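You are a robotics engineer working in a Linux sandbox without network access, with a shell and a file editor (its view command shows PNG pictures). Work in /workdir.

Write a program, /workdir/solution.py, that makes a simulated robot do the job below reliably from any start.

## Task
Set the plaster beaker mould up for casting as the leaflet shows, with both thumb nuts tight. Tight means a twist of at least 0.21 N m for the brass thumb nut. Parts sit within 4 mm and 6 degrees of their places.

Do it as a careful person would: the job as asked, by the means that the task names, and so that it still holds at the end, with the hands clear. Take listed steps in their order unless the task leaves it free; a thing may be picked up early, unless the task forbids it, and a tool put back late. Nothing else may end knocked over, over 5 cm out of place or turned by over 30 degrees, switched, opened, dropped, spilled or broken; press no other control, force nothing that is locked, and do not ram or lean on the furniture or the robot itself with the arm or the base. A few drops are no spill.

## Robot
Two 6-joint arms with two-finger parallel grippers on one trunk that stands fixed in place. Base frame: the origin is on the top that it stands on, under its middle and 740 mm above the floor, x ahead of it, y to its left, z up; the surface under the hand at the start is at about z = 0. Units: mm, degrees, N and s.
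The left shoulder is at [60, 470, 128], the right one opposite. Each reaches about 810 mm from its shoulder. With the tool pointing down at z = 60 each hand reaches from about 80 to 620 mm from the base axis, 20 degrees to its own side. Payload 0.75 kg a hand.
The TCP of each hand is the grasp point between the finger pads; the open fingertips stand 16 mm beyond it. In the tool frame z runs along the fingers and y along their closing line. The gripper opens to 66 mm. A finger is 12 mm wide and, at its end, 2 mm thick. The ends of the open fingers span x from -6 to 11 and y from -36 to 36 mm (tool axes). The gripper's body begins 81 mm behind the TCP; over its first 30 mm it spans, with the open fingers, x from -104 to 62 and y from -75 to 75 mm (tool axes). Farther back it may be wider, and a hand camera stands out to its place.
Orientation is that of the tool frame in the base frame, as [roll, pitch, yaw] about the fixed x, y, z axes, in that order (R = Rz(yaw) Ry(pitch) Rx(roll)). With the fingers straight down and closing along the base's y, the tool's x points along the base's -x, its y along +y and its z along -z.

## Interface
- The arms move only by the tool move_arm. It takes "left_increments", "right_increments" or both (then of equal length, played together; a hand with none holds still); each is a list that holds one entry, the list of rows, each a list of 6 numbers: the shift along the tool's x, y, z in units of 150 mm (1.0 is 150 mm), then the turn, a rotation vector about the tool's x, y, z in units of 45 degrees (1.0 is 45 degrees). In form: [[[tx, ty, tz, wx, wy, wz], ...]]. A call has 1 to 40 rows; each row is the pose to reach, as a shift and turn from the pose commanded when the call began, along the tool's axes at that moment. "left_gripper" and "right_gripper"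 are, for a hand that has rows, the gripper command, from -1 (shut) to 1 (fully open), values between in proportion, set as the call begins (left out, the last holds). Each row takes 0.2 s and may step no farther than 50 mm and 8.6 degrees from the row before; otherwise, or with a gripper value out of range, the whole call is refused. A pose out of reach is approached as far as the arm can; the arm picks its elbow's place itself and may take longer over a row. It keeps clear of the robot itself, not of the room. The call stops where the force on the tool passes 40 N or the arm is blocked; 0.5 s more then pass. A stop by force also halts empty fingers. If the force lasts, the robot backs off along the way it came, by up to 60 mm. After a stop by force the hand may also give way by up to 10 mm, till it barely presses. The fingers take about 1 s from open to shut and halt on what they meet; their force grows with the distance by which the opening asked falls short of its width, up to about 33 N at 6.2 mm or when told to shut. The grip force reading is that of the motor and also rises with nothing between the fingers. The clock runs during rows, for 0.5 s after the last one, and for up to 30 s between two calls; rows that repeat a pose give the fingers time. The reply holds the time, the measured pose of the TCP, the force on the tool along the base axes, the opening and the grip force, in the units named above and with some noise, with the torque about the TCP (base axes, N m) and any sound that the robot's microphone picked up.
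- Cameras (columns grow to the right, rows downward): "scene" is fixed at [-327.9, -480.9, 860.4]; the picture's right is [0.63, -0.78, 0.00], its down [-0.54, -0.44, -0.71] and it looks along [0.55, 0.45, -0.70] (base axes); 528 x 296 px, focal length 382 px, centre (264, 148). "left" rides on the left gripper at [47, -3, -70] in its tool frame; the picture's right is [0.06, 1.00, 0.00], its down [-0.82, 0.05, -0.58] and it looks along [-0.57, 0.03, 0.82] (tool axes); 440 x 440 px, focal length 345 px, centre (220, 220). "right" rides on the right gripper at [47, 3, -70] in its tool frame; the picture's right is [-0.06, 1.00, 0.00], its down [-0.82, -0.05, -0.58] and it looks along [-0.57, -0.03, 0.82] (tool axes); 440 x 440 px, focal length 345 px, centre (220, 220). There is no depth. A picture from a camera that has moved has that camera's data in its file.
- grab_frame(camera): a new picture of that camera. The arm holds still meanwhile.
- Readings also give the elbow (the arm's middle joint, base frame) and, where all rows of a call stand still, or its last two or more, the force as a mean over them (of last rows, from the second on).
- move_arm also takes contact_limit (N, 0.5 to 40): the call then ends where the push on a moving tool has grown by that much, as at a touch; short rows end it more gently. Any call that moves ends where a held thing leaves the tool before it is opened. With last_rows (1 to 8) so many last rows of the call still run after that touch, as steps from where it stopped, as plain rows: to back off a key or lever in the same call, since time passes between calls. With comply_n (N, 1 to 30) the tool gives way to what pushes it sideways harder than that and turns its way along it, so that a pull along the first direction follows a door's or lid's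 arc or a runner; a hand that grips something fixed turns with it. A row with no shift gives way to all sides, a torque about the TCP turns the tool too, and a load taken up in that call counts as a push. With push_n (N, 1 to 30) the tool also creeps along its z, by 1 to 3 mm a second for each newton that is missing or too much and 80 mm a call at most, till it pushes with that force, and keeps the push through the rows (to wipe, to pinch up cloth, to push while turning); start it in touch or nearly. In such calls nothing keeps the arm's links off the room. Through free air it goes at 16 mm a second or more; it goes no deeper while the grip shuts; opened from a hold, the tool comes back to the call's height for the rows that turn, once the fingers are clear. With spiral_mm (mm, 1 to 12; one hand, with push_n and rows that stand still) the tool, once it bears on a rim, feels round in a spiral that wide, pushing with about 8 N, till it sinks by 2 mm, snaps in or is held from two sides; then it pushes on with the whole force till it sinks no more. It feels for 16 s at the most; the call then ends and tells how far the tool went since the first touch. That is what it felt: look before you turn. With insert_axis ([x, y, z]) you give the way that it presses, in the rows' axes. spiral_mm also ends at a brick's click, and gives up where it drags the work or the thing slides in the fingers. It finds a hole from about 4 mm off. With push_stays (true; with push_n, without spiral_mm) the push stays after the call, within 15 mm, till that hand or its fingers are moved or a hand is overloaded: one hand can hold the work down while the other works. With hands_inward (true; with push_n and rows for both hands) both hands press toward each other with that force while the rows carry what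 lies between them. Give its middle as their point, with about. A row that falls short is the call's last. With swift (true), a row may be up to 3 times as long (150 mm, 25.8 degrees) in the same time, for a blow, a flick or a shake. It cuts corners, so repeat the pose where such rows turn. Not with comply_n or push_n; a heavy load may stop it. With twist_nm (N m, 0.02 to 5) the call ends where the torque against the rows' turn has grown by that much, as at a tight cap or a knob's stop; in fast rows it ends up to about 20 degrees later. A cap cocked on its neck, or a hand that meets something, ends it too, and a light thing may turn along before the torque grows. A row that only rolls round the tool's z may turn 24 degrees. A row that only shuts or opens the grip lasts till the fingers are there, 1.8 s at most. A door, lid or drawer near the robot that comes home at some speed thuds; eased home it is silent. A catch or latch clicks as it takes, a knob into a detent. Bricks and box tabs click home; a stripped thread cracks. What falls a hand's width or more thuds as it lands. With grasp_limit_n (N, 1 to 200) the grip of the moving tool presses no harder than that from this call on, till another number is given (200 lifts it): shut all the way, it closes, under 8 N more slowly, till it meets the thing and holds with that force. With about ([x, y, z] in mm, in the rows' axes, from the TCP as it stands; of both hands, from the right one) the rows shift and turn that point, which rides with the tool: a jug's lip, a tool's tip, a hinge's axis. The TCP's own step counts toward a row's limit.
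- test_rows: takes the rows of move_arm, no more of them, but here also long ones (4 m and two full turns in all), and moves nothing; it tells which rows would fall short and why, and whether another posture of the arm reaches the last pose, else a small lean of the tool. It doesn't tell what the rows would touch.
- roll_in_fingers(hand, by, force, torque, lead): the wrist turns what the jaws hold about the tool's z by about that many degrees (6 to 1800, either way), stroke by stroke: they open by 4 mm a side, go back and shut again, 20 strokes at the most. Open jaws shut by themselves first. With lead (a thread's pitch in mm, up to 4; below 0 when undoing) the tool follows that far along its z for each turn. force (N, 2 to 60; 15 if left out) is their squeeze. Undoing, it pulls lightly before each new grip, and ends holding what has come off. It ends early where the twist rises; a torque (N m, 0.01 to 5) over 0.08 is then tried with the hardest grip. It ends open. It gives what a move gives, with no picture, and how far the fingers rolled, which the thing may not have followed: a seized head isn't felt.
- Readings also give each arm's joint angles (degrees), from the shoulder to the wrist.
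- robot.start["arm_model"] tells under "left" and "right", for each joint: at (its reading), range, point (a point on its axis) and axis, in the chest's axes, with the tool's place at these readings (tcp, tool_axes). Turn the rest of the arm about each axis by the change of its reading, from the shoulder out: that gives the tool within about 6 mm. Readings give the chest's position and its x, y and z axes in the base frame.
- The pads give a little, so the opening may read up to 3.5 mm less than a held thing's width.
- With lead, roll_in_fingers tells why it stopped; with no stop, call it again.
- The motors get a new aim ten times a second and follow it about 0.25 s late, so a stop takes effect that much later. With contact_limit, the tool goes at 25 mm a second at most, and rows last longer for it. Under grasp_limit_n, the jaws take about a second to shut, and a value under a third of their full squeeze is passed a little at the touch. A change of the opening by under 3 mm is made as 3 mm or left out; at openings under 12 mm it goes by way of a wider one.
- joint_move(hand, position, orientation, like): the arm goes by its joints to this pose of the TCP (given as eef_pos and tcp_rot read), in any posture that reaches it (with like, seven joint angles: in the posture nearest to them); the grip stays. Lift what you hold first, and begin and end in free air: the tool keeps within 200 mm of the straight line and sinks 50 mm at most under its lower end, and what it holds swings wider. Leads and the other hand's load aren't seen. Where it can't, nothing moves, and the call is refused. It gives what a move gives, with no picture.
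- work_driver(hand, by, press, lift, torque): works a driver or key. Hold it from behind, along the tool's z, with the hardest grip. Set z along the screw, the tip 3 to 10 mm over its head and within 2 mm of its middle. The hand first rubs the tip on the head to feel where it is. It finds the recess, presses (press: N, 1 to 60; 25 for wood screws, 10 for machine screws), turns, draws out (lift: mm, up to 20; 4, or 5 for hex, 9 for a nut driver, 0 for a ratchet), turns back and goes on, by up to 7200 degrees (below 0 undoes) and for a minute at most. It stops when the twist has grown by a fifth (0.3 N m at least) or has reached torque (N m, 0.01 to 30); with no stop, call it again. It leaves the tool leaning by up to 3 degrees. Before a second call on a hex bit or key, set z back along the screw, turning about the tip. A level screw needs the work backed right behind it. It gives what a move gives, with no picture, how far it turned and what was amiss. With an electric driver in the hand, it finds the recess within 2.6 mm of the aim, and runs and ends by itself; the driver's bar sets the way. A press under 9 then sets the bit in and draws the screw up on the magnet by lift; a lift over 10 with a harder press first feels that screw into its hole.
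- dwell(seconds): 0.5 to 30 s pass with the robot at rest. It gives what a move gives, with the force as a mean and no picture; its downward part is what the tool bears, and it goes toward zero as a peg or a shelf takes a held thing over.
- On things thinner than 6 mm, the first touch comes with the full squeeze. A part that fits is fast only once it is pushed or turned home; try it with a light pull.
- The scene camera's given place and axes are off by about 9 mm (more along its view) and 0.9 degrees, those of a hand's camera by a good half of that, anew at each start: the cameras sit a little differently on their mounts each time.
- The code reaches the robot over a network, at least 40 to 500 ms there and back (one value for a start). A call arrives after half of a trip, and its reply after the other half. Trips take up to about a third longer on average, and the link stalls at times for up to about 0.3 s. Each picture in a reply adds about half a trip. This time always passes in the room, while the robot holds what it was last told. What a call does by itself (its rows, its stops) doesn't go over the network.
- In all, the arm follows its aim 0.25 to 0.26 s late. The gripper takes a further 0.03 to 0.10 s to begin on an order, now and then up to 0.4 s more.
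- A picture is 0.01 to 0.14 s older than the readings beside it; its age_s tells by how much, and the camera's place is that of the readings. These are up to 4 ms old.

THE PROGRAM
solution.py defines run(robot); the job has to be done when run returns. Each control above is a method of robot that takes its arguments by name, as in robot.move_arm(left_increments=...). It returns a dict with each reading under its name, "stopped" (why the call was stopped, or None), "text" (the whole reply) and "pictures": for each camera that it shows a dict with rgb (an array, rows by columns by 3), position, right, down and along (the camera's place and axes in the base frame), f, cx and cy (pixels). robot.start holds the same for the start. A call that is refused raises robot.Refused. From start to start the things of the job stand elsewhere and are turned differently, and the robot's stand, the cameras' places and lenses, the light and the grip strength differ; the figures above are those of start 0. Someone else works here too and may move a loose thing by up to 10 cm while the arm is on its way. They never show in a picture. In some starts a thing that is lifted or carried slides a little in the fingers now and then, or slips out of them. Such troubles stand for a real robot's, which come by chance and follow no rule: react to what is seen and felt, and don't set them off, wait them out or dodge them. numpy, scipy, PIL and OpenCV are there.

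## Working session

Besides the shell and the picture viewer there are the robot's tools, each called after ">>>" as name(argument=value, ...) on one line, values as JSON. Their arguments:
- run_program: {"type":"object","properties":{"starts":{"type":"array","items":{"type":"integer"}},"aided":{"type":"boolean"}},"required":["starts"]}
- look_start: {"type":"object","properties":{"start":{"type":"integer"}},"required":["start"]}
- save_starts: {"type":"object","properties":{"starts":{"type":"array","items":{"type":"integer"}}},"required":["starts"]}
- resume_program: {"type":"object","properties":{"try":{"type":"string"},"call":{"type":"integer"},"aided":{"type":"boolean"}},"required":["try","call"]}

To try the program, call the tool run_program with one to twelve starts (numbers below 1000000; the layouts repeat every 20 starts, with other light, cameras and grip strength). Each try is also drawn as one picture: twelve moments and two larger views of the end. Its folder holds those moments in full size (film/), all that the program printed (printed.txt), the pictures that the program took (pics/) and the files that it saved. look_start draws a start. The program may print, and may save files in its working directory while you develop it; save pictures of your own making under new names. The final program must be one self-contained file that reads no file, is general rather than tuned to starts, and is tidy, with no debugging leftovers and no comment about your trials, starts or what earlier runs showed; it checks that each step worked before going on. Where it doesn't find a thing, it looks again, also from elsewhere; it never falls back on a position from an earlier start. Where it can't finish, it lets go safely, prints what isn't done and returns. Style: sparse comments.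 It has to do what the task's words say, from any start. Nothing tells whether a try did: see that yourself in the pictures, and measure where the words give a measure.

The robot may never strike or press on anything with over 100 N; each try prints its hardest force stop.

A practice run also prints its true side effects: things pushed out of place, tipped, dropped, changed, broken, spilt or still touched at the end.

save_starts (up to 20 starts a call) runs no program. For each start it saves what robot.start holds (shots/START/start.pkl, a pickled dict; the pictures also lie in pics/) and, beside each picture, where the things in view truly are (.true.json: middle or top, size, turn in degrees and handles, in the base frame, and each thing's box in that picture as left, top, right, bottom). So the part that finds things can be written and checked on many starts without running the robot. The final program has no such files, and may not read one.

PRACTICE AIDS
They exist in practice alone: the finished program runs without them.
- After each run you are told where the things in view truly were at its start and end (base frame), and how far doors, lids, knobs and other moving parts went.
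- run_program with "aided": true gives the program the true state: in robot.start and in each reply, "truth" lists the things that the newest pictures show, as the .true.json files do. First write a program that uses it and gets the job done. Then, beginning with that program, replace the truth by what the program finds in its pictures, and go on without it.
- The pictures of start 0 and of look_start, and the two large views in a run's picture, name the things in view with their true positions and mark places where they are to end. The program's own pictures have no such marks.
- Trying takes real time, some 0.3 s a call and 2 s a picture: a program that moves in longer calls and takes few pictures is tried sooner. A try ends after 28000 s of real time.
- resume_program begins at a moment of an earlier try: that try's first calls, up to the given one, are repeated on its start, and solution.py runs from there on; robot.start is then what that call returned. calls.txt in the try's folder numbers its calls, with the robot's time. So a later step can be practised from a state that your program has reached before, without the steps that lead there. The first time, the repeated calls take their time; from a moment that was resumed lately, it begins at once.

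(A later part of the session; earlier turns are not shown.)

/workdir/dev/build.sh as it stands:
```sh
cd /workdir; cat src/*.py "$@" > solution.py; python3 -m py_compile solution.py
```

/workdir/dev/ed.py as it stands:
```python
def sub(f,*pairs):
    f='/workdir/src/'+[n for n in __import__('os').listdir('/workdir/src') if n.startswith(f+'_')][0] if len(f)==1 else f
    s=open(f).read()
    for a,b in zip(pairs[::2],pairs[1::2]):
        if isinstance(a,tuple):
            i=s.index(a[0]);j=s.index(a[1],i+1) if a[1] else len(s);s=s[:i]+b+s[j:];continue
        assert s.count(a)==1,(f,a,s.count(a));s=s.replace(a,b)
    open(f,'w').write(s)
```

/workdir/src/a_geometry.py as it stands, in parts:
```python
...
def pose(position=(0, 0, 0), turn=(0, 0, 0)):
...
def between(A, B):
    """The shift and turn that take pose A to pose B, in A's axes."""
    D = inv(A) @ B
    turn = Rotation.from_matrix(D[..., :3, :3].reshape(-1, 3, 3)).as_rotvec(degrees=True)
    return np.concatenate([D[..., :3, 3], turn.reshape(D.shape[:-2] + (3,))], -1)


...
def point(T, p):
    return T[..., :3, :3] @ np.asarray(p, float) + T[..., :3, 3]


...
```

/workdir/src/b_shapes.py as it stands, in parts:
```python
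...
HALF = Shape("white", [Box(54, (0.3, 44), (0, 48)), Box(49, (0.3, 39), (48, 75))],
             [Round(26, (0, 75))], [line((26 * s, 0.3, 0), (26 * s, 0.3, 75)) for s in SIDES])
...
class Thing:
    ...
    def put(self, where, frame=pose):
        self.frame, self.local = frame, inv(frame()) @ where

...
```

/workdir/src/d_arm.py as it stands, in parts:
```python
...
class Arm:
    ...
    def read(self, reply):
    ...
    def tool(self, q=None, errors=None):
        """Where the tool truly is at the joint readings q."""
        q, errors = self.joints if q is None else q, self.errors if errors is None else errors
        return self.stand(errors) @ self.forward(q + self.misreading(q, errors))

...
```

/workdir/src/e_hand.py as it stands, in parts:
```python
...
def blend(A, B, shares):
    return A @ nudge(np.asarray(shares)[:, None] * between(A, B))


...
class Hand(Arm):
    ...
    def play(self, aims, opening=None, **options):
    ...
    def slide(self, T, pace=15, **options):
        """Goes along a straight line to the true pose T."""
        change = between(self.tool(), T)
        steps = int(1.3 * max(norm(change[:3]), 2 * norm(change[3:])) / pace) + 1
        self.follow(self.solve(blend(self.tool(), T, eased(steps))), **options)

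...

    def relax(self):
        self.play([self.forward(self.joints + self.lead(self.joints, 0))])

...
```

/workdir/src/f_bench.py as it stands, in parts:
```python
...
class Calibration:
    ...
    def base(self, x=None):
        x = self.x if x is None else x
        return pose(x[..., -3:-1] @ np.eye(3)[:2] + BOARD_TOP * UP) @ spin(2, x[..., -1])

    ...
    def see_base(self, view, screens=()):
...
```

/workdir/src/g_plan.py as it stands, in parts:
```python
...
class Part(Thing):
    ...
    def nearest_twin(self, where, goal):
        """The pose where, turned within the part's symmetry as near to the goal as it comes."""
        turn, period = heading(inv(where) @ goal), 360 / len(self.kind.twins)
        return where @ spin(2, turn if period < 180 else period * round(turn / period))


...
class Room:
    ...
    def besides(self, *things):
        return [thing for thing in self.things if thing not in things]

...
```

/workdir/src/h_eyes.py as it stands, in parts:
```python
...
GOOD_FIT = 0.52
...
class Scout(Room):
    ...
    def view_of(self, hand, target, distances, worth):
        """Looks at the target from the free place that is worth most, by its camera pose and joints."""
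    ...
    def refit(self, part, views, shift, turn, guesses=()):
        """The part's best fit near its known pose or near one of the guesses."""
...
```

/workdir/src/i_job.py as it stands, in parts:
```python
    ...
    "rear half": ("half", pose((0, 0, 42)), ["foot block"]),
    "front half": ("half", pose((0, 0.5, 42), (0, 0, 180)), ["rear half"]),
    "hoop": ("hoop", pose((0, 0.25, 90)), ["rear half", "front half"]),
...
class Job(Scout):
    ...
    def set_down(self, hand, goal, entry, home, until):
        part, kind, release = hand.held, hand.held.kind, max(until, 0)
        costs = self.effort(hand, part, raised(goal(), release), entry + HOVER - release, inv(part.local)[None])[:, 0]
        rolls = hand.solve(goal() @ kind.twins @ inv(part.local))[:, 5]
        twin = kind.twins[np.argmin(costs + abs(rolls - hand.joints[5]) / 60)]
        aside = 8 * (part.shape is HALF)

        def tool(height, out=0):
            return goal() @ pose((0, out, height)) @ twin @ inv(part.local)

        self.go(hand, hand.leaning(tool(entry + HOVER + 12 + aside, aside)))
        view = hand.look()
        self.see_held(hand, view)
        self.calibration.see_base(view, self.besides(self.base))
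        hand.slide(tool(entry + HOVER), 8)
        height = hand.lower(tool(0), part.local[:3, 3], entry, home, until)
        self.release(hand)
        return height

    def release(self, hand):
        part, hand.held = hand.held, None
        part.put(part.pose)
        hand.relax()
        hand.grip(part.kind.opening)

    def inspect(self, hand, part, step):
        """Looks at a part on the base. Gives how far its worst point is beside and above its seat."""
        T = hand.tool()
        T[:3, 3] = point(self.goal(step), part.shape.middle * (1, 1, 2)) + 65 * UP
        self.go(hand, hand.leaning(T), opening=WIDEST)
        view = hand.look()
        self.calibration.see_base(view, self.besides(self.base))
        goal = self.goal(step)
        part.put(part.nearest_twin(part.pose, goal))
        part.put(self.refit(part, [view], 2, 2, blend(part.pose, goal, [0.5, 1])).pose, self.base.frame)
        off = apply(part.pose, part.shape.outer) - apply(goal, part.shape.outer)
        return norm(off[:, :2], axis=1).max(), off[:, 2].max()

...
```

```bash
cd /workdir; ls runs/020_start0 runs/020_start0/pics runs/019_start0 | head -80; cat dev/lib.py; cat dev/show.py; cat /tmp/res.py | cut -c1-220 | head -60
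```

```text
runs/019_start0:
calls.txt
film
film.png
fits.pkl
pics
printed.txt
solution.py
trace.pkl

runs/020_start0:
calls.txt
film
film.png
fits.pkl
pics
printed.txt
solution.py
trace.pkl

runs/020_start0/pics:
208_right.json
208_right.png
211_scene.json
211_scene.png
216_scene.json
216_scene.png
234_scene.json
234_scene.png
247_scene.json
247_scene.png
251_right.json
251_right.png
257_left.json
257_left.png
259_left.json
259_left.png
import glob,pickle,time,sys,json,os
os.environ.setdefault('OPENBLAS_NUM_THREADS','1')
for _f in sorted(glob.glob('/workdir/src/*.py')): exec(compile(open(_f).read(),_f,'exec'))
np.set_printoptions(suppress=True,linewidth=200,precision=2)
def draw(view,items,z=1.2,text='',crop=None):
    o=cv2.resize(np.ascontiguousarray(view.rgb[...,::-1].astype(np.uint8)),None,fx=z,fy=z,interpolation=cv2.INTER_CUBIC)
    for it in items:
        s=Sighting(view,it[0],it[1],2,it[2] if len(it)>2 else ())
        if not s.count: continue
        m,p,sc=s.misses(it[1])
        for u,g in zip(view.pixels(p),(abs(m)<sc)&(s.weight>.3)):
            cv2.circle(o,tuple(np.round(((u+.5)*z-.5)*8).astype(int)),7,(0,255,0) if g else (0,0,255),-1,cv2.LINE_AA,3)
    o=o[::-1,::-1].copy()
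    cv2.putText(o,text,(3,14),0,0.45,(0,255,255),1)
    return o
def mont(ims,c=4,f='/workdir/v/a.png'):
    ims=list(ims);c=min(c,len(ims))
    while len(ims)%c:ims.append(ims[0]*0)
    cv2.imwrite(f,np.vstack([np.hstack(ims[i:i+c]) for i in range(0,len(ims),c)]))
def oldviews(run,s):
    start=pickle.load(open(f'/workdir/shots/{s}/start.pkl','rb'));arms={h:Arm(h,start) for h in('left','right')};V=[]
    for r in pickle.load(open(f'/workdir/runs/{run}/log.pkl','rb'))[0]:
        a=arms[r['h']];a.read(r['read']);v=View(a,r['pictures'][r['h']]);v.tag=r['tag'];V.append(v)
    return arms,V
def trace(run):
    d=glob.glob(f'/workdir/runs/{run}')[0];L=pickle.load(open(d+'/trace.pkl','rb'))
    F={k:sorted(glob.glob(f'{d}/pics/*_{k}.png'),key=lambda f:int(os.path.basename(f).split('_')[0])) for k in('left','right','scene')}
    for name,kw,r in L:
        if isinstance(r,str): continue
        for k,p in (r.get('pictures') or {}).items():
            if 'resumed' not in r or k in (r['resumed'] or ()): p['file']=F[k].pop(0)
    assert not any(F.values())
    return L
def pic(p): return dict(p,rgb=cv2.imread(p['file'])[...,::-1])
def surveyed(run):
    L=trace(run);arms={h:Arm(h,L[0][2]) for h in('left','right')};V=[]
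    tags={e[2]:e[0] for e in pickle.load(open(f'/workdir/runs/{run}/extra.pkl','rb'))}
    for i,(name,kw,r) in enumerate(L):
        if name=='grab_frame':
            v=View(arms[kw['camera']],pic(r['pictures'][kw['camera']]));v.tag=tags[i];V.append(v)
        else: [a.read(r) for a in arms.values()]
    return arms,V
RUNS=[os.path.basename(d) for d in sorted(glob.glob('/workdir/runs/009_*')+glob.glob('/workdir/runs/012_*'),key=lambda d:int(d.split('start')[1]))]
def truth(s): return json.load(open(f'/workdir/shots/{s%20}/pics/000_scene.true.json'))['things']
NAMES={'foot':FOOT,'half':HALF,'hoop':HOOP,'collar':COLLAR,'bar':BAR,'slip funnel':FUNNEL,'nut':NUT,'ring':RING}
def kind(t): return next((k for k in NAMES if t['name'].endswith(k) or k=='foot' and 'foot' in t['name']),None)
def calibrated(r):
    cal=pickle.load(open('/tmp/cal.pkl','rb'));arms,V=surveyed(r);C=Calibration(list(arms.values()));C.x[:]=cal[r][0]
    for a,b in zip(arms.values(),cal[r][1]): a.balance=b
    tr=truth(int(r.split('start')[1]));tb=tr[0]
    W=pose((*tb['centre'][:2],12))@spin(2,tb['yaw']+180*round((C.x[-1]-tb['yaw'])/180))
    return arms,V,C,tr,C.base()@inv(W)
def crop(v,items,c,R,n=260,text='',show=True):
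    p=point(inv(v.camera),c);u=v.pixels(p);z=n/(2*R*v.focal/p[2]);M=np.array([[-z,0,n/2+z*u[0]],[0,-z,n/2+z*u[1]]])
    o=cv2.warpAffine(np.ascontiguousarray(v.rgb[...,::-1].astype(np.uint8)),M,(n,n),flags=cv2.INTER_CUBIC)
    for sh,T in items if show else ():
        T=inv(v.camera)@T;s=Sighting(v,sh,T,2)
        if not s.count: continue
        m,p,sc=s.misses(T)
        for u,g in zip(v.pixels(p),(abs(m)<sc)&(s.weight>.3)): cv2.circle(o,tuple(np.round(M@np.r_[u,1]*8).astype(int)),6,(0,255,0) if g else (0,0,255),-1,cv2.LINE_AA,3)
    cv2.putText(o,text,(3,14),0,0.45,(0,255,255),1);return o
def dims(make,d,groups,doubt=(1,1,1,.3,.3,.01),steps=(1,.5,.25)):
    d=np.array(d,float)
    def score(d):
        sh=make(*d);t=0
        for v,T in groups:
            f=Fit(sh,[v],T,doubt).adjust((4,2));P=inv(v.camera)@f.pose;s=Sighting(v,sh,P,3);m,_,sc=s.misses(P);t+=(s.weight/(1+(m/sc/.7)**2)).sum()/(s.count+1)
        return t/len(groups)
    b=b0=score(d)
    for st in steps:
        for i in list(range(len(d)))*2:
            for sg in (-1,1):
                e=d.copy();e[i]+=sg*st;c=score(e)
                if c>b+1e-4: b,d=c,e;break
    print(d,round(b0,3),round(b,3));return d
class End(BaseException): pass
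class Fake:
    class Refused(Exception): pass
    def __init__(s,run,upto=10**6):
        s.L=trace(run)[:upto+1];s.n=0;s.start=s.full(s.L[0][2])
    def full(s,r): return dict(r,pictures={k:pic(p) for k,p in (r.get('pictures') or {}).items()})
    def __getattr__(s,name):
        def g(**kw):
            s.n+=1
            if s.n>=len(s.L) or s.L[s.n][0]!=name: raise End(s.n)
            if isinstance(s.L[s.n][2],str): raise s.Refused(s.L[s.n][2])
            return s.full(s.L[s.n][2])
        return g
def surveyjob(run):
    R=Fake(run);H=[Hand(R,s) for s in('left','right')];H[0].other,H[1].other=H[::-1];J=Job(H);V=J.survey();J.find_base(V);return J,V
def fits(pattern,shape,tag=''):
    "yields (fit record, views) with calibrated arms"
    for run in sorted(glob.glob('/workdir/runs/'+pattern)):
        run=os.path.basename(run);L=trace(run)
        for f in pickle.load(open(f'/workdir/runs/{run}/fits.pkl','rb')):
            if f['shape']!=shape or tag not in f['tag']:continue
            arms={h:Arm(h,L[0][2]) for h in('left','right')};C=Calibration(list(arms.values()));C.x[:]=f['cal'];V=[]
            for a,b in zip(arms.values(),f['balance']):a.balance=b
            for n,w in f['views']:
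                h=L[n][1]['camera'];arms[h].width=w;V.append(View(arms[h],pic(L[n][2]['pictures'][h])))
            f['run']=run;f['base']=C.base();f['truth']=L[n][2].get('truth');f['screens']=[Thing(globals()[s],T) for s,T in f['things'] if not(s==shape and (shape=='BASE' or norm(T-f['guess'])<1e-6))];yield f,V
def dims2(make,d,groups,doubt=(1,1,1,.2,.2,.5),steps=(1,.5,.25)):
    d=np.array(d,float)
    def score(d):
        sh=make(*d);t=0
        for V,T,S in groups:
            f=Fit(sh,V,T,doubt,S).adjust((6,3))
            for v,b,sc in f.views:
                s=Sighting(v,sh,b@f.pose,4,sc);m,_,k=s.misses(b@f.pose);t+=(s.weight/(1+(m/k/.7)**2)).sum()/(s.count+1)/len(V)
        return t/len(groups)
    b=b0=score(d)
    for st in steps:
        for i in list(range(len(d)))*2:
            for sg in (-1,1):
                e=d.copy();e[i]+=sg*st;c=score(e)
                if c>b+1e-4: b,d=c,e;break
    print(d,round(b0,3),round(b,3));return d
# usage: show.py RUN [from] [to] [-l list only] [-z zoom] [-t tag] : overlays of the fits
exec(open('/workdir/dev/lib.py').read())
import argparse
ap=argparse.ArgumentParser();ap.add_argument('run');ap.add_argument('a',type=int,nargs='?',default=0);ap.add_argument('b',type=int,nargs='?',default=10**6);ap.add_argument('-l',action='store_true');ap.add_argument('-z',type=float,default=.9);ap.add_argument('-c',type=int,default=4);ap.add_argument('-t',default='');ap.add_argument('-s',default='');ap.add_argument('-p',action='store_true');ap.add_argument('-q',action='store_true');A=ap.parse_args()
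I=[]
for run in sorted(glob.glob('/workdir/runs/'+A.run)):
  run=os.path.basename(run);L=trace(run);F=pickle.load(open(f'/workdir/runs/{run}/fits.pkl','rb'));arms={h:Arm(h,L[0][2]) for h in('left','right')};C=Calibration(list(arms.values()))
  for n,(name,kw,r) in enumerate(L):
    if isinstance(r,str):continue
    if name!='grab_frame':
        if 'left_width' in r:[a.read(r) for a in arms.values()]
        continue
    if not A.a<=n<=A.b or kw['camera']=='scene':continue
    v=View(arms[kw['camera']],pic(r['pictures'][kw['camera']]));fs=[f for f in F if f['shape'] and f['views'][-1][0]==n]
    if (A.t or A.s) and not any(A.t in f['tag'] and A.s in f['shape'] for f in fs):continue
    items=[];txt=''
    for f in fs:
        C.x[:]=f['cal'];b=inv(v.camera);sh=globals()[f['shape']];P=C.base() if sh is BASE else f['pose']
        items.append((sh,b@P,[(globals()[s],b@T) for s,T in f['things'] if not(s==f['shape'] and norm(T-f['guess'])<1e-6) and not (s=='BASE' and sh is BASE)]));txt+=' %s %d/%d/%d'%(f['shape'],100*f['q'],100*f['support'],f['count'])
        if sh is not BASE: txt+=' '+str(f['x'].round(1))
    if not A.q: print(n,[w for w in r['who'] if w not in('look','w')][0],txt)
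    I.append(draw(v,[] if A.p else items,A.z,run[9:]+':%d'%n))
if not A.l: mont(I[:24],A.c)
def test(J):
    hoop=[p for p in J.parts if p.name=='hoop'][0];h=J.hands[1];c=J.base.pose@pose((*hoop.local[:2,3],0))
    G=min((c@spin(2,a)@DOWN for a in(0,180)),key=lambda T:abs(h.solve(T)[5]-h.joints[5]));h.take_aim()
    def at(y,z):T=G.copy();T[:3,3]=point(c,(0,y,z+16));return T
    def tr():print([(t['centre'],t['tilt']) for t in h.robot.grab_frame(camera='scene').get('truth',[]) if 'hoop' in t['name']])
    tr()
    for y,z0,z1 in((43,134,123),(-43,134,118),(43,128,118)):
        J.go(h,h.leaning(at(y,160)),opening=0);h.slide(at(y,z0),8);o=[]
        for i in range(12):
            h.play([raised(h.aim,-2)]);z=h.tool()[2,3]-28;o.append('%.1f/%.0f'%(z,h.force[2]))
            if z<z1 or h.force[2]>20:break
        print(*o);tr();h.relax();h.slide(at(y,150))
    J.go(h,h.leaning(at(0,180)),opening=66);h.look()
    for r in(-45,45):J.view_of(J.hands[0],point(c,(0,0,100)),(200,230),lambda C,q:-abs(q[:,5]-r)/50-C[:,2,3]/30)

def run(robot):
    import base64,zlib
    st,f=_pk.loads(zlib.decompress(base64.b64decode("eJzdvHlcTV0bPt6kqFRSSahEg5BEUXLW1kyjVBpV6jTPk0rRQJKDEEU0y1BCqJC9IjQYCyk0K00a0KCo31Hded73fR49v+9f38/3/PE8OXvttde+z1rrvu7ruvYOYzlJ2DCMf0LjpGhsvn6eXl5U+zg9GqufszvV2jdOk2H
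    H=[Hand(robot,s) for s in('left','right')];H[0].other,H[1].other=H[::-1];J=Job(H);C=J.calibration;C.x[:]=f['cal'];C.doubt=f.get('caldoubt',C.doubt*1e-4);J.level=f.get('level',[])
    for h,b in zip(H,f['balance']):h.balance=b
    H[0].call('dwell',seconds=.5);J.things=[J.base];J.parts=[]
    for h in H:h.aim=h.forward(h.joints)
    for s,T in f['things']:
        if s=='BASE':continue
        if s==f['shape'] and norm(T-f['guess'])<1e-6:T=f['pose']
        n=[k for k in KINDS if KINDS[k].shape is globals()[s]];t=Part(n[0],T) if n else Thing(globals()[s],T);J.things.append(t);J.parts+=[t]*len(n)
        if T[2,3]>28 and norm((T-J.base.pose)[:2,3])<100:t.put(T,J.base.frame)
    test(J)
```

```bash
cd /workdir; cat dev/mont.py | head -20; python3 dev/mont.py runs/020_start0/pics/208_right.png runs/020_start0/pics/251_right.png runs/020_start0/pics/257_left.png runs/020_start0/pics/259_left.png -r -s 1.8 -c 2
```

```text
import sys,cv2,numpy as np,glob,argparse,os
ap=argparse.ArgumentParser();ap.add_argument('files',nargs='+');ap.add_argument('-o',default='v/a.png');ap.add_argument('-c',type=int,default=4);ap.add_argument('-s',type=float,default=1);ap.add_argument('-r',action='store_true');ap.add_argument('-g',type=float,default=1);ap.add_argument('-x',type=int,nargs=4)
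a=ap.parse_args()
ims=[]
for f in a.files:
    im=cv2.imread(f)
    if a.x: im=im[a.x[1]:a.x[3],a.x[0]:a.x[2]]
    if a.r: im=im[::-1,::-1]
    if a.g!=1: im=(255*(im/255.)**a.g).astype(np.uint8)
    im=cv2.resize(im,None,fx=a.s,fy=a.s,interpolation=cv2.INTER_CUBIC if a.s>=1 else cv2.INTER_AREA)
    cv2.putText(im,os.path.basename(f)[:-4],(3,14),0,0.45,(0,255,255),1);ims.append(im)
H=max(i.shape[0] for i in ims);W=max(i.shape[1] for i in ims)
ims=[np.pad(i,((0,H-i.shape[0]),(0,W-i.shape[1]),(0,0))) for i in ims]
c=min(a.c,len(ims))
while len(ims)%c: ims.append(ims[0]*0)
cv2.imwrite(a.o,np.vstack([np.hstack(ims[i:i+c]) for i in range(0,len(ims),c)]))
```

View /workdir/v/a.png

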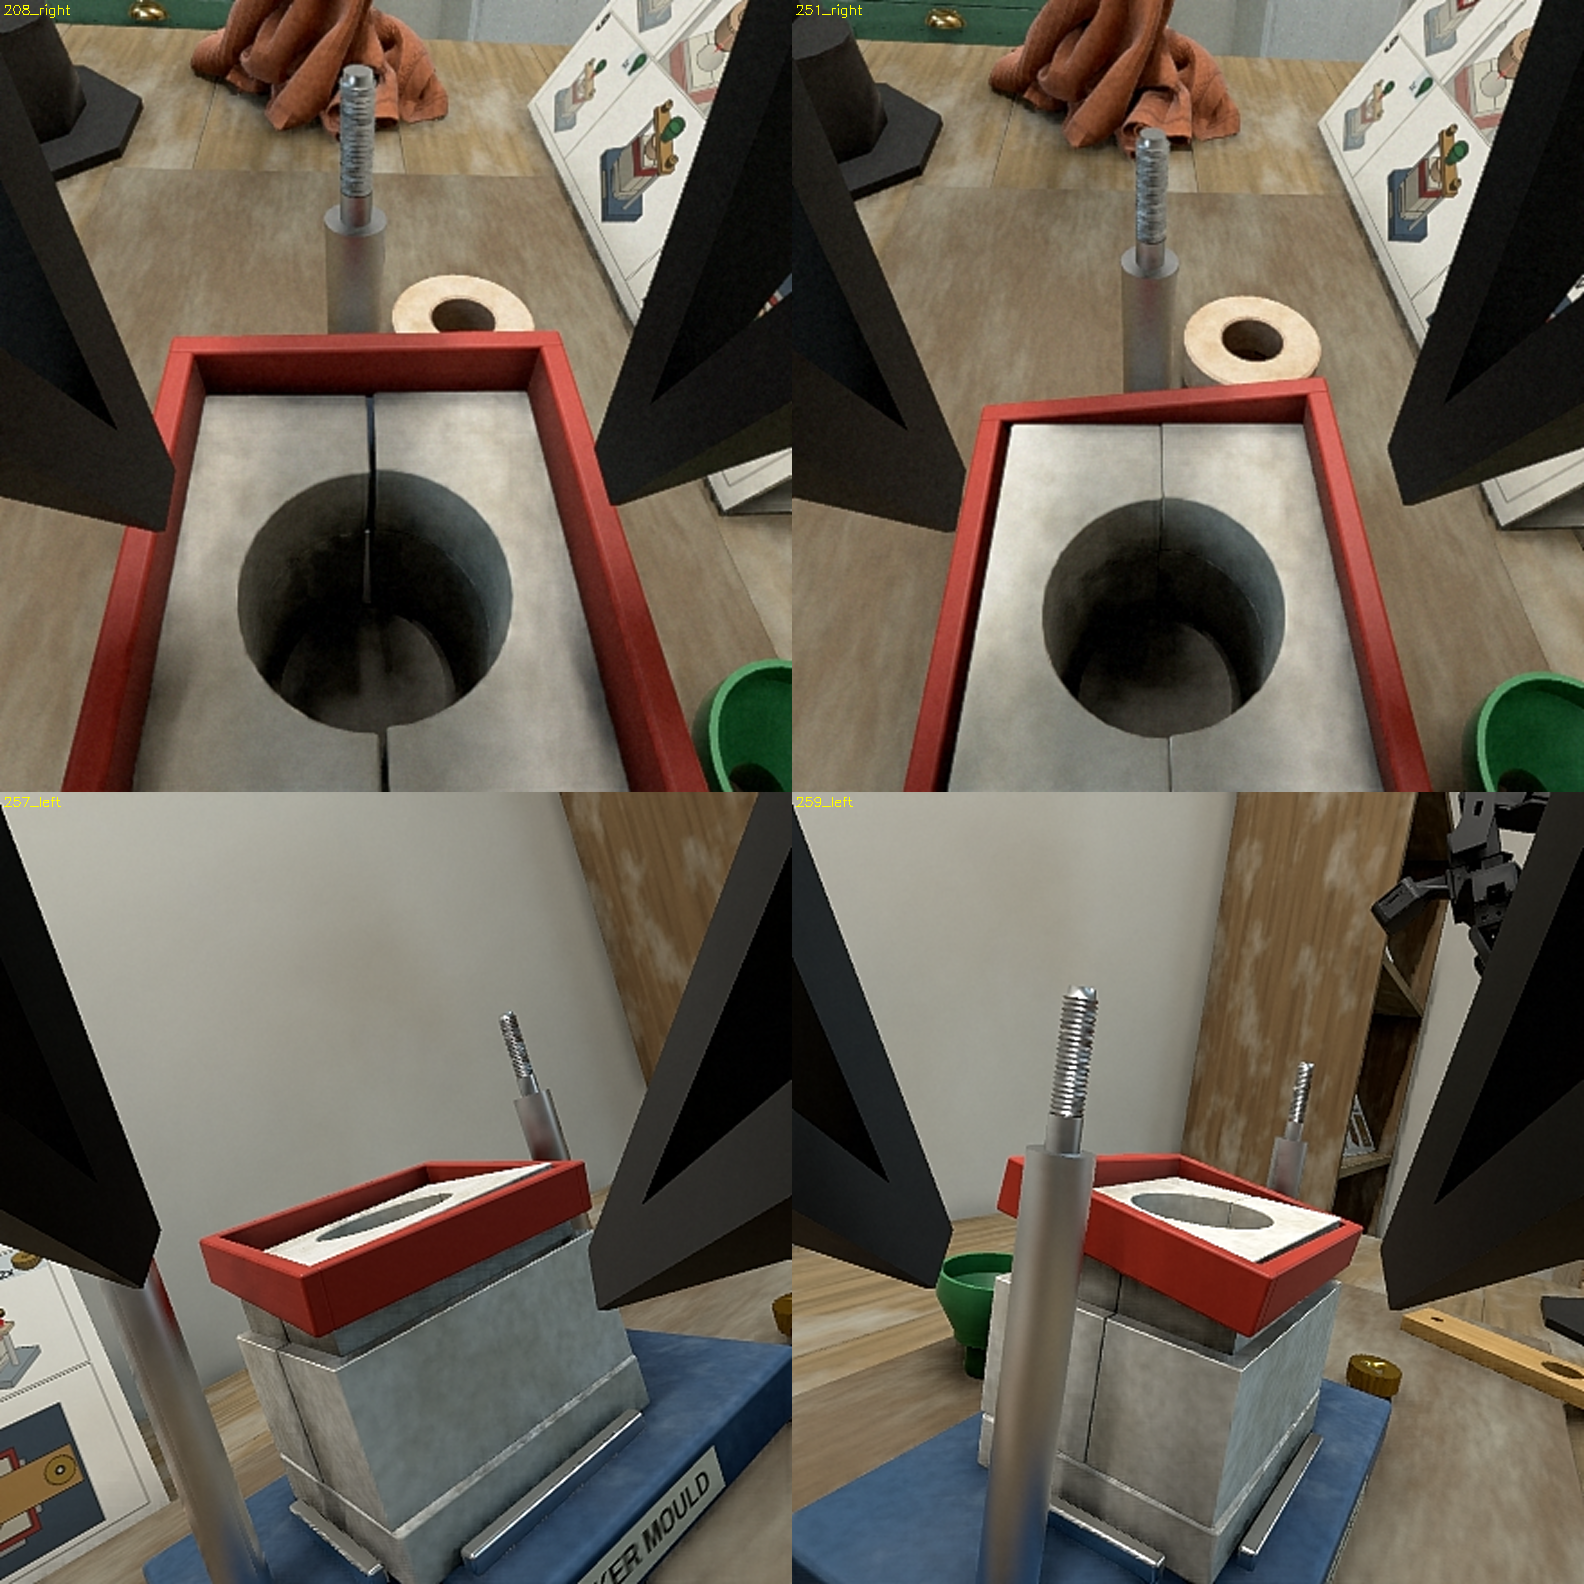

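```bash
cd /workdir; cat > /tmp/e.py <<'EOF'
exec(open('/workdir/dev/ed.py').read())
sub('e','''    def relax(self):''','''    def push(self, way, length, most):
        """Pushes till the tool has gone that far, or the command has gone the length most."""
        start = self.tool()[:3, 3]
        self.slide(pose(way) @ self.tool())
        for _ in range(most):
            if (self.tool()[:3, 3] - start) @ way < length:
                self.play([pose(way) @ self.aim])

    def relax(self):''')
sub('i','''        self.release(hand)
        return height
''','''        if part.shape is HALF and height < home < entry:
            hand.push(-goal()[:3, 1], 2 + between(goal(), part.pose)[1], 6)
        self.release(hand)
        return height
''',
('''        T = hand.tool()
        T[:3, 3] = point(self.goal(step)''','''        off = apply'''),'''        top, views = point(self.goal(step), part.shape.middle * (1, 1, 2)), []
        for turn in (0, 90):
            views += self.view_of(hand, top, (170, 195, 220), lambda _, q: -norm((q - hand.joints)[:, :5], axis=1)
                                  - 0.3 * abs(abs(q[:, 5] - hand.joints[5]) - turn))
            self.calibration.see_base(views[-1], self.besides(self.base))
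            goal = self.goal(step)
            part.put(part.nearest_twin(part.pose, goal))
            fit = self.refit(part, views, 2, 3, blend(part.pose, goal, [0.5, 1]))
            part.put(fit.pose, self.base.frame)
            if fit.quality > GOOD_FIT and norm(between(goal, fit.pose)) < 3:
                break
''','"front half": ("half", pose((0, 0.5, 42)','"front half": ("half", pose((0, 0.5, 42)')
EOF
python3 /tmp/e.py; sh dev/build.sh dev/tail.py
```

```text
(no output)
```

>>> run_program(starts=[0,1,2,3], aided=true)

```text
start 0: the program ran to its end; ended at 459 s after 264 calls; force stops 0; side effects: none; picture: runs/021_start0/film.png
truly, at the start (base frame, mm): mould clamp base middle [325.0, 25.0, 101.0], turned -90.0 degrees; plaster foot block middle [410.0, 315.0, 29.0], turned -90.0 degrees; plaster mould half middle [269.0, 316.0, 50.0], turned -22.0 degrees; plaster mould half middle [133.0, 261.0, 45.0], turned -57.0 degrees; mould hoop middle [389.0, -351.0, 20.0], turned 28.0 degrees; plaster pouring collar middle [382.0, 199.0, 28.0], turned -144.0 degrees; wooden clamp bar middle [167.0, -244.0, 18.0], turned -21.0 degrees; slip funnel middle [443.0, -2.0, 39.0], turned -104.0 degrees; brass thumb nut middle [272.0, -133.0, 21.0], turned -13.0 degrees; brass thumb nut middle [354.0, -227.0, 21.0], turned -152.0 degrees; mould board middle [325.0, 25.0, 6.0], turned -90.0 degrees; wooden funnel ring middle [415.0, -150.0, 24.0], turned -90.0 degrees; mould leaflet middle [591.0, 320.0, 133.0], turned -90.0 degrees
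truly, at the end (base frame, mm): mould clamp base middle [325.0, 25.0, 101.0], turned -90.0 degrees; plaster foot block middle [324.0, 26.0, 51.0], turned -90.0 degrees; plaster mould half middle [346.0, 26.0, 92.0], turned -89.0 degrees; plaster mould half middle [84.0, 50.0, 22.0], turned -78.0 degrees; mould hoop middle [324.0, 25.0, 111.0], turned 91.0 degrees; plaster pouring collar middle [316.0, 26.0, 132.0], turned -124.0 degrees; wooden clamp bar middle [167.0, -244.0, 18.0], turned -21.0 degrees; slip funnel middle [443.0, -2.0, 39.0], turned -104.0 degrees; brass thumb nut middle [272.0, -133.0, 21.0], turned -13.0 degrees; brass thumb nut middle [354.0, -227.0, 21.0], turned -152.0 degrees; orange t-shirt middle [309.0, 571.0, 35.0], its own corners (two of the hem, then the upper outer ends) [[229.0, 576.0, 2.0], [306.0, 595.0, 2.0], [326.0, 471.0, 1.0], [249.0, 643.0, 3.0]], the middle of its top edge [402.0, 519.0, 2.0], 18% lying open; wooden funnel ring middle [415.0, -150.0, 24.0], turned -90.0 degrees; mould leaflet middle [591.0, 320.0, 133.0], turned -90.0 degrees
foot b l 74 h1.4 off 0.9 1.5 [-0.5 -0.7  0.9 -0.1]
rear h l 110 h0.5 off 2.8 0.3 [-1.4 -1.1  0.2  0.9]
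front  l 146 h0.5 off 2.4 1.0 [-1.4 -1.6  0.7 -0.4]
hoop r 181 h21.4 off 1.3 26.2 [-0.3 -0.3 24.1  0.6]
hoop l 206 h19.4 off 0.8 2.2 [ 0.   0.4 -0.2  0.3]
collar l 235 h2.8 off 13.6 2.4 [ 0.1 -7.9 -3.2 -0.1]
collar 239 the collar isn't where it was
work:1404 relocate:1222 <run_path>.Trouble: the collar is not in sight

start 1: the program ran to its end; ended at 432 s after 245 calls; force stops 0; side effects: none; picture: runs/021_start1/film.png
truly, at the start (base frame, mm): mould clamp base middle [281.0, 10.0, 101.0], turned -169.0 degrees; plaster foot block middle [401.0, 339.0, 29.0], turned 103.0 degrees; plaster mould half middle [302.0, 315.0, 50.0], turned -90.0 degrees; plaster mould half middle [119.0, 285.0, 38.0], turned -87.0 degrees; mould hoop middle [336.0, -332.0, 21.0], turned -102.0 degrees; plaster pouring collar middle [425.0, 200.0, 28.0], turned -90.0 degrees; wooden clamp bar middle [214.0, -297.0, 18.0], turned 73.0 degrees; slip funnel middle [467.0, -66.0, 39.0], turned 74.0 degrees; brass thumb nut middle [279.0, -134.0, 21.0], turned 135.0 degrees; brass thumb nut middle [319.0, -236.0, 21.0], turned -103.0 degrees; mould board middle [325.0, 25.0, 6.0], turned -90.0 degrees; wooden funnel ring middle [415.0, -150.0, 24.0], turned -90.0 degrees; mould leaflet middle [590.0, 295.0, 133.0], turned -90.0 degrees
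truly, at the end (base frame, mm): mould clamp base middle [281.0, 10.0, 101.0], turned -169.0 degrees; plaster foot block middle [281.0, 9.0, 50.0], turned 11.0 degrees; plaster mould half middle [286.0, -13.0, 91.0], turned -168.0 degrees; plaster mould half middle [276.0, 30.0, 91.0], turned 12.0 degrees; mould hoop middle [281.0, 8.0, 133.0], turned 12.0 degrees; plaster pouring collar middle [425.0, 200.0, 28.0], turned -90.0 degrees; wooden clamp bar middle [214.0, -297.0, 18.0], turned 73.0 degrees; slip funnel middle [467.0, -66.0, 39.0], turned 74.0 degrees; brass thumb nut middle [279.0, -134.0, 21.0], turned 135.0 degrees; brass thumb nut middle [319.0, -236.0, 21.0], turned -103.0 degrees; mould board middle [325.0, 25.0, 6.0], turned -90.0 degrees; wooden funnel ring middle [415.0, -150.0, 24.0], turned -90.0 degrees; mould leaflet middle [590.0, 295.0, 133.0], turned -90.0 degrees
foot b l 76 h-0.2 off 0.4 1.8 [-0.2  0.1  1.2 -0.1]
rear h l 110 h0.4 off 2.1 0.2 [ 0.8 -0.8 -0.5  0.3]
front  l 143 h0.5 off 1.6 0.1 [ 1.2 -0.5 -0.8  0.5]
hoop r 172 h27.9 off 4.4 19.6 [-1.5 -1.2 11.6  0.3]
hoop r 207 h19.5 off 2.6 27.0 [ 0.9  0.4 22.4 -0.2]
hoop l 246 h22.3 off 3.6 22.7 [ 1.5  2.2 21.1  0.8]

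start 2: the program ran to its end; ended at 393 s after 232 calls; force stops 0; side effects: none; picture: runs/021_start2/film.png
truly, at the start (base frame, mm): mould clamp base middle [312.0, 119.0, 101.0], turned 90.0 degrees; plaster foot block middle [460.0, 365.0, 29.0], turned -90.0 degrees; plaster mould half middle [365.0, 331.0, 50.0], turned 107.0 degrees; plaster mould half middle [273.0, 333.0, 50.0], turned 101.0 degrees; mould hoop middle [485.0, -268.0, 21.0], turned 154.0 degrees; plaster pouring collar middle [445.0, 201.0, 28.0], turned 176.0 degrees; wooden clamp bar middle [173.0, -194.0, 14.0], turned 127.0 degrees; slip funnel middle [511.0, -21.0, 39.0], turned -100.0 degrees; brass thumb nut middle [352.0, -68.0, 21.0], turned 7.0 degrees; brass thumb nut middle [330.0, -236.0, 21.0], turned -174.0 degrees; wooden funnel ring middle [465.0, -100.0, 24.0], turned -90.0 degrees; mould board middle [375.0, 75.0, 6.0], turned -90.0 degrees; mould leaflet middle [640.0, 345.0, 133.0], turned -90.0 degrees
truly, at the end (base frame, mm): mould clamp base middle [317.0, 91.0, 101.0], turned 81.0 degrees; plaster foot block middle [316.0, 92.0, 51.0], turned -98.0 degrees; plaster mould half middle [168.0, 117.0, 22.0], turned 80.0 degrees; mould hoop middle [272.0, 87.0, 60.0], turned 62.0 degrees; plaster pouring collar middle [445.0, 201.0, 28.0], turned 176.0 degrees; wooden clamp bar middle [173.0, -194.0, 14.0], turned 127.0 degrees; brass thumb nut middle [352.0, -68.0, 21.0], turned 7.0 degrees; brass thumb nut middle [330.0, -236.0, 21.0], turned -174.0 degrees; orange t-shirt middle [359.0, 621.0, 35.0], its own corners (two of the hem, then the upper outer ends) [[279.0, 626.0, 2.0], [356.0, 645.0, 2.0], [376.0, 521.0, 1.0],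 [299.0, 693.0, 3.0]], the middle of its top edge [452.0, 569.0, 2.0], 18% lying open; wooden funnel ring middle [465.0, -100.0, 24.0], turned -90.0 degrees; mould leaflet middle [640.0, 345.0, 133.0], turned -90.0 degrees
foot b l 75 h1.1 off 1.0 1.3 [ 0.  -0.7  1.  -0.3]
rear h l 110 h0.7 off 1.4 0.7 [ 0.3 -1.1  0.5 -0. ]
front  l 149 h0.3 off 3.7 1.6 [-1.4 -2.   1.1  0.6]
front  l 188 h1.1 off 3.3 0.9 [ 0.1 -2.7  0.9  0.5]
hoop 202 stopped in row 18 (right hand): the held thing left the tool; the comm
work:1404 relocate:1222 <run_path>.Trouble: the hoop is not in sight

start 3: the program ran to its end; ended at 492 s after 283 calls; force stops 0; side effects: none; picture: runs/021_start3/film.png
truly, at the start (base frame, mm): mould clamp base middle [345.0, -37.0, 101.0], turned -170.0 degrees; plaster foot block middle [456.0, 325.0, 29.0], turned -94.0 degrees; plaster mould half middle [362.0, 330.0, 50.0], turned -93.0 degrees; plaster mould half middle [206.0, 327.0, 48.0], turned 171.0 degrees; mould hoop middle [494.0, -333.0, 21.0], turned -114.0 degrees; plaster pouring collar middle [462.0, 159.0, 28.0], turned 95.0 degrees; wooden clamp bar middle [280.0, -305.0, 18.0], turned 93.0 degrees; slip funnel middle [465.0, -200.0, 43.0], turned -90.0 degrees; brass thumb nut middle [377.0, -219.0, 21.0], turned -103.0 degrees; brass thumb nut middle [381.0, -347.0, 21.0], turned 115.0 degrees; mould board middle [375.0, -25.0, 6.0], turned -90.0 degrees; wooden funnel ring middle [465.0, -200.0, 24.0], turned -90.0 degrees; mould leaflet middle [640.0, 245.0, 133.0], turned -90.0 degrees
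truly, at the end (base frame, mm): mould clamp base middle [345.0, -37.0, 101.0], turned -170.0 degrees; plaster foot block middle [346.0, -37.0, 51.0], turned 10.0 degrees; plaster mould half middle [340.0, -11.0, 91.0], turned 9.0 degrees; plaster mould half middle [350.0, -58.0, 91.0], turned -170.0 degrees; mould hoop middle [345.0, -36.0, 138.0], turned -170.0 degrees; plaster pouring collar middle [462.0, 159.0, 28.0], turned 95.0 degrees; wooden clamp bar middle [280.0, -305.0, 18.0], turned 93.0 degrees; slip funnel middle [465.0, -200.0, 43.0], turned -90.0 degrees; brass thumb nut middle [377.0, -219.0, 21.0], turned -103.0 degrees; brass thumb nut middle [381.0, -347.0, 21.0], turned 115.0 degrees; mould board middle [375.0, -25.0, 6.0], turned -90.0 degrees; wooden funnel ring middle [465.0, -200.0, 24.0], turned -90.0 degrees; orange t-shirt middle [359.0, 521.0, 35.0], its own corners (two of the hem, then the upper outer ends) [[279.0, 526.0, 2.0], [356.0, 545.0, 2.0], [376.0, 421.0, 1.0], [299.0, 593.0, 3.0]], the middle of its top edge [452.0, 469.0, 2.0], 18% lying open
foot b l 72 h0.8 off 1.0 1.5 [-0.7 -0.4  1.2 -0.1]
half 103 the grip missed the half
rear h r 146 h1.6 off 1.7 0.3 [-0.8 -1.  -0.  -0.1]
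half 158 stopped in row 20 (left hand): the held thing left the tool; the comma
front  l 196 h0.8 off 2.5 0.5 [-0.5 -1.8  0.3  0.6]
hoop 208 stopped in row 6 (right hand): the held thing left the tool; the comma
hoop r 253 h19.6 off 0.4 19.9 [-0.2 -0.  19.   0.2]
hoop r 284 h28.2 off 2.7 27.3 [ 1.6 -1.6 27.   0.3]
```

```bash
cd /workdir; python3 dev/log.py 021_start2 186 206 hoop; python3 dev/log.py 021_start0 160 181 hoop
```

```text
186 l swing/travel [326.5 149.5 213.7] t11 F [ 5.3 -7.   2.7] Tz 0.01 w 66.0 0.1  
187 pic ([485.0, -268.0, 21.0], 154.0, 0)
188 l swing/travel [264.9 470.8 299.6] t17 F [ 4.6 -0.1  0.2] Tz -0.02 w 66.0 0.0  
189 r swing/travel [ 488.2 -222.7  126. ] t18 F [-6.3 -4.2 -1.1] Tz -0.06 w 22.6 0.1  
190 pic ([485.0, -268.0, 21.0], 154.0, 0)
191 r swing/travel [ 488.7 -222.8   68.9] t18 F [2.3 1.1 2.7] Tz -0.07 w 22.6 0.1  
192 pic ([485.0, -268.0, 21.0], 154.0, 0)
193 r slide/take [ 487.8 -222.1   61.3] t19 F [0.8 0.3 2.6] Tz -0.05 w 22.6 0.0  
194 r slide/take [ 487.9 -223.5   37.1] t19 F [0.6 1.4 3.2] Tz -0.07 w 22.6 0.0  
195 r grip/take [ 487.7 -224.6   36. ] t19 F [1.4 2.1 3.6] Tz -0.03 w 4.7 33.0  
196 r grip/take [ 487.7 -224.6   36. ] t19 F [1.8 2.1 4.2] Tz -0.09 w 4.7 33.0  
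197 r slide/take [ 486.7 -226.    60.6] t20 F [-1.4 -1.5 -4.2] Tz 0.04 w 4.7 33.3  
198 pic ([483.0, -271.0, 46.0], 154.0, 0)
199 r swing/travel [351.3 126.8 205.4] t37 F [-2.9 -3.7  9.4] Tz -0.14 w 5.0 33.4  
200 pic ([315.0, 133.0, 170.0], 94.0, 46)
201 r slide/set_down [305.6  20.7 138.4] t8 F [2.1 5.4 2.5] Tz 0.0 w 0.0 25.6 stopped in row 18 (right hand): the held thing left the tool; the comm 
202 r grip/work [305.2  20.4 144.6] t7 F [-1.7 -3.4 -0.8] Tz -0.02 w 22.0 0.1  
203 r swing/travel [ 259.7 -475.8  302.5] t17 F [4.9 1.2 3.2] Tz 0.0 w 22.0 0.0  
204 r take_aim/travel [ 259.7 -475.8  302.5] t17 F [-0.3 -0.1 -0.4] Tz -0.03 w 22.0 0.1  
205 r swing/travel [ 263.3 -472.1  297.1] t18 F [ 0.9 -0.9  3.7] Tz 0.03 w 22.0 0.1  
206 l swing/travel [205.8  46.7 239.8] t9 F [-4.   9.2 -4.8] Tz 0.0 w 66.0 0.1  
160 r lower/set_down [353.5 -28.2 161.1] t1 F [ 7.6 10.7  1.7] Tz -0.01 w 4.8 33.0  
161 r lower/set_down [353.9 -27.6 158.9] t0 F [ 7.6 10.4  1.3] Tz 0.02 w 4.8 33.1  
162 r lower/set_down [352.9 -26.6 157.1] t1 F [ 7.2 10.4  3.1] Tz 0.03 w 4.8 33.1  
163 r lower/set_down [351.5 -26.9 155.1] t0 F [ 6.8 10.5  3.2] Tz 0.01 w 4.8 33.2  
164 r lower/set_down [351.8 -26.5 154.6] t0 F [5.5 9.8 1.7] Tz 0.0 w 4.8 32.8  
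165 r lower/set_down [352.2 -26.7 153.7] t0 F [ 6.6 11.2  4.8] Tz -0.03 w 4.8 33.1  
166 r wiggle/lower [352.6 -28.2 153.8] t0 F [ 1.8  1.9 -1.5] Tz -0.05 w 4.8 32.9  
167 r lower/set_down [353.  -27.3 153.8] t0 F [5.  6.9 2.3] Tz -0.01 w 4.8 33.3  
168 r lower/set_down [353.2 -27.3 151.2] t0 F [6.  9.8 4.3] Tz -0.02 w 4.9 32.9  
169 r lower/set_down [353.1 -27.5 149.8] t1 F [ 7.3 11.   5.6] Tz -0.03 w 4.9 32.7  
170 r lower/set_down [353.2 -27.3 149.1] t1 F [6.8 8.6 6.1] Tz -0.03 w 4.9 32.4  
171 r lower/set_down [353.5 -27.2 148.4] t1 F [4.3 7.5 8.1] Tz -0.01 w 4.9 33.3  
172 r wiggle/lower [352.8 -27.2 147.3] t1 F [0.7 1.3 1. ] Tz 0.03 w 4.9 33.2  
173 r lower/set_down [352.8 -27.2 147. ] t1 F [4.4 7.9 8.2] Tz 0.03 w 4.9 32.7  
174 r relax/release [352.8 -27.2 146.9] t1 F [3.2 3.2 4.6] Tz -0.03 w 4.9 32.9  
175 r grip/release [353.1 -24.1 147.7] t2 F [ 5.7 10.9  5.2] Tz -0.09 w 20.1 0.1  
176 r swing/travel [353.2 -24.9 228.7] t5 F [ 7.6 10.7  5.5] Tz 0.02 w 21.9 0.0  
177 r swing/travel [288.3  13.  198. ] t5 F [ 4.8 11.   3.6] Tz 0.01 w 66.0 0.0  
178 pic ([324.0, 26.0, 134.0], -89.0, 2)
179 r swing/travel [327.3 -14.1 195.7] t5 F [-0.1 -1.5 -3.9] Tz 0.0 w 66.0 0.0  
180 pic ([324.0, 26.0, 134.0], -89.0, 2)
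181 r swing/travel [ 258.4 -469.2  302.8] t19 F [0.  0.4 0.9] Tz 0.0 w 66.0 0.0  
```

View /workdir/runs/021_start2/film.png

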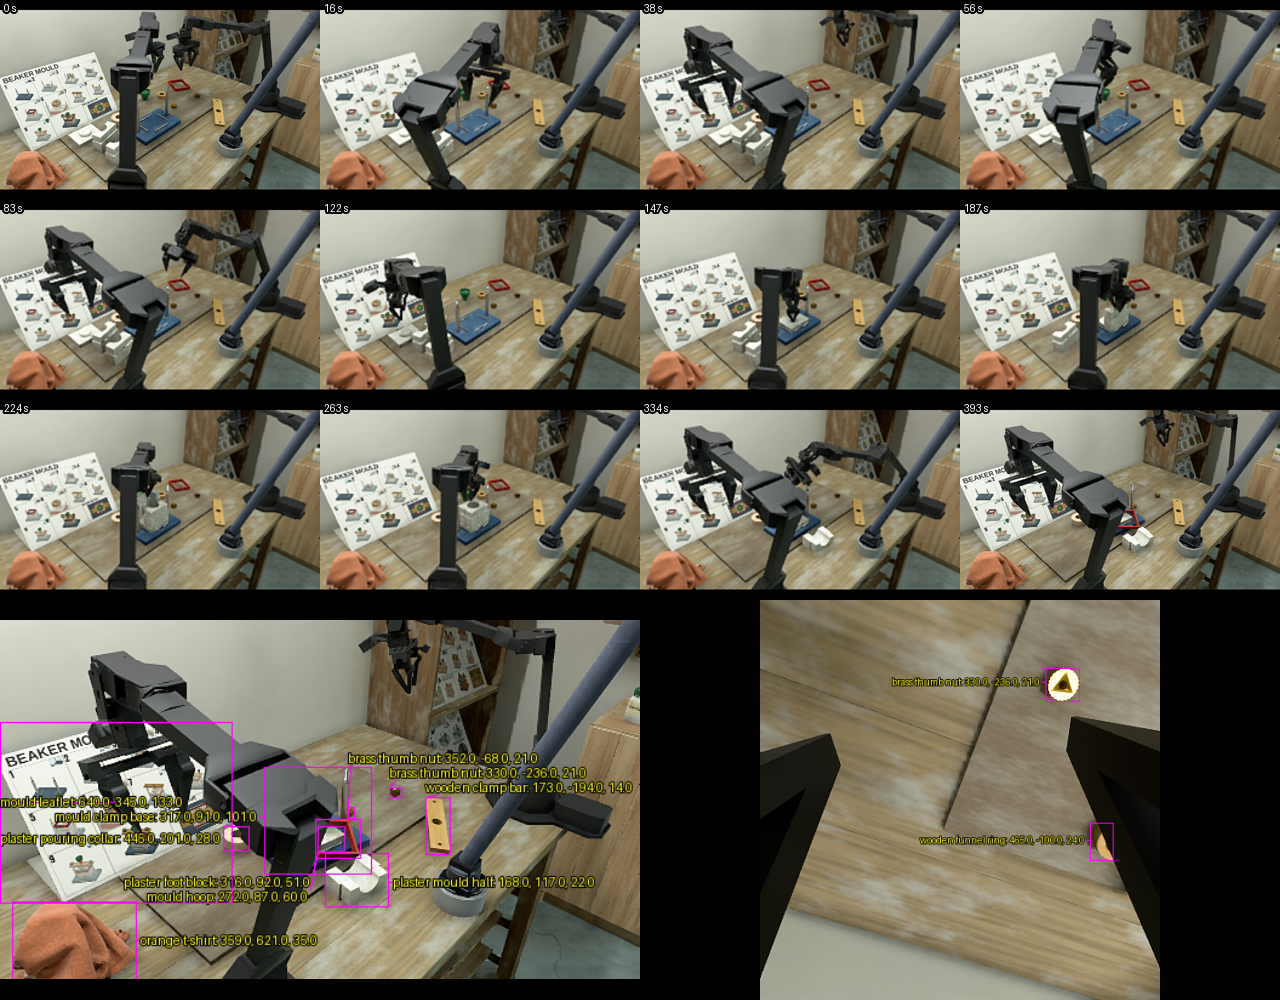

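```bash
cd /workdir; python3 dev/show.py 021_start2 185 201 -z 1.0 -c 3
```

```text
187 view_of  BASE 54/85/260 HALF 96/96/192 [-0.1 -2.2  0.1 -0.9  0.7  0.3]
190 take  HOOP 87/87/260 [-0.8  0.4  1.2  0.9  0.7  0. ]
192 take  HOOP 93/93/194 [ 1.6  0.1  1.9 -0.6 -0.8  0.1] HOOP 88/88/454 [-1.1 -0.  -1.8 -0.   1.4  0.1]
198 take  HOOP 90/90/108 [-1.2  0.8  1.4  1.8 -0.6  0.2]
200 set_down  HOOP 94/94/135 [ 1.4 -0.1  2.6 -1.8  7.3 -2.1]
```

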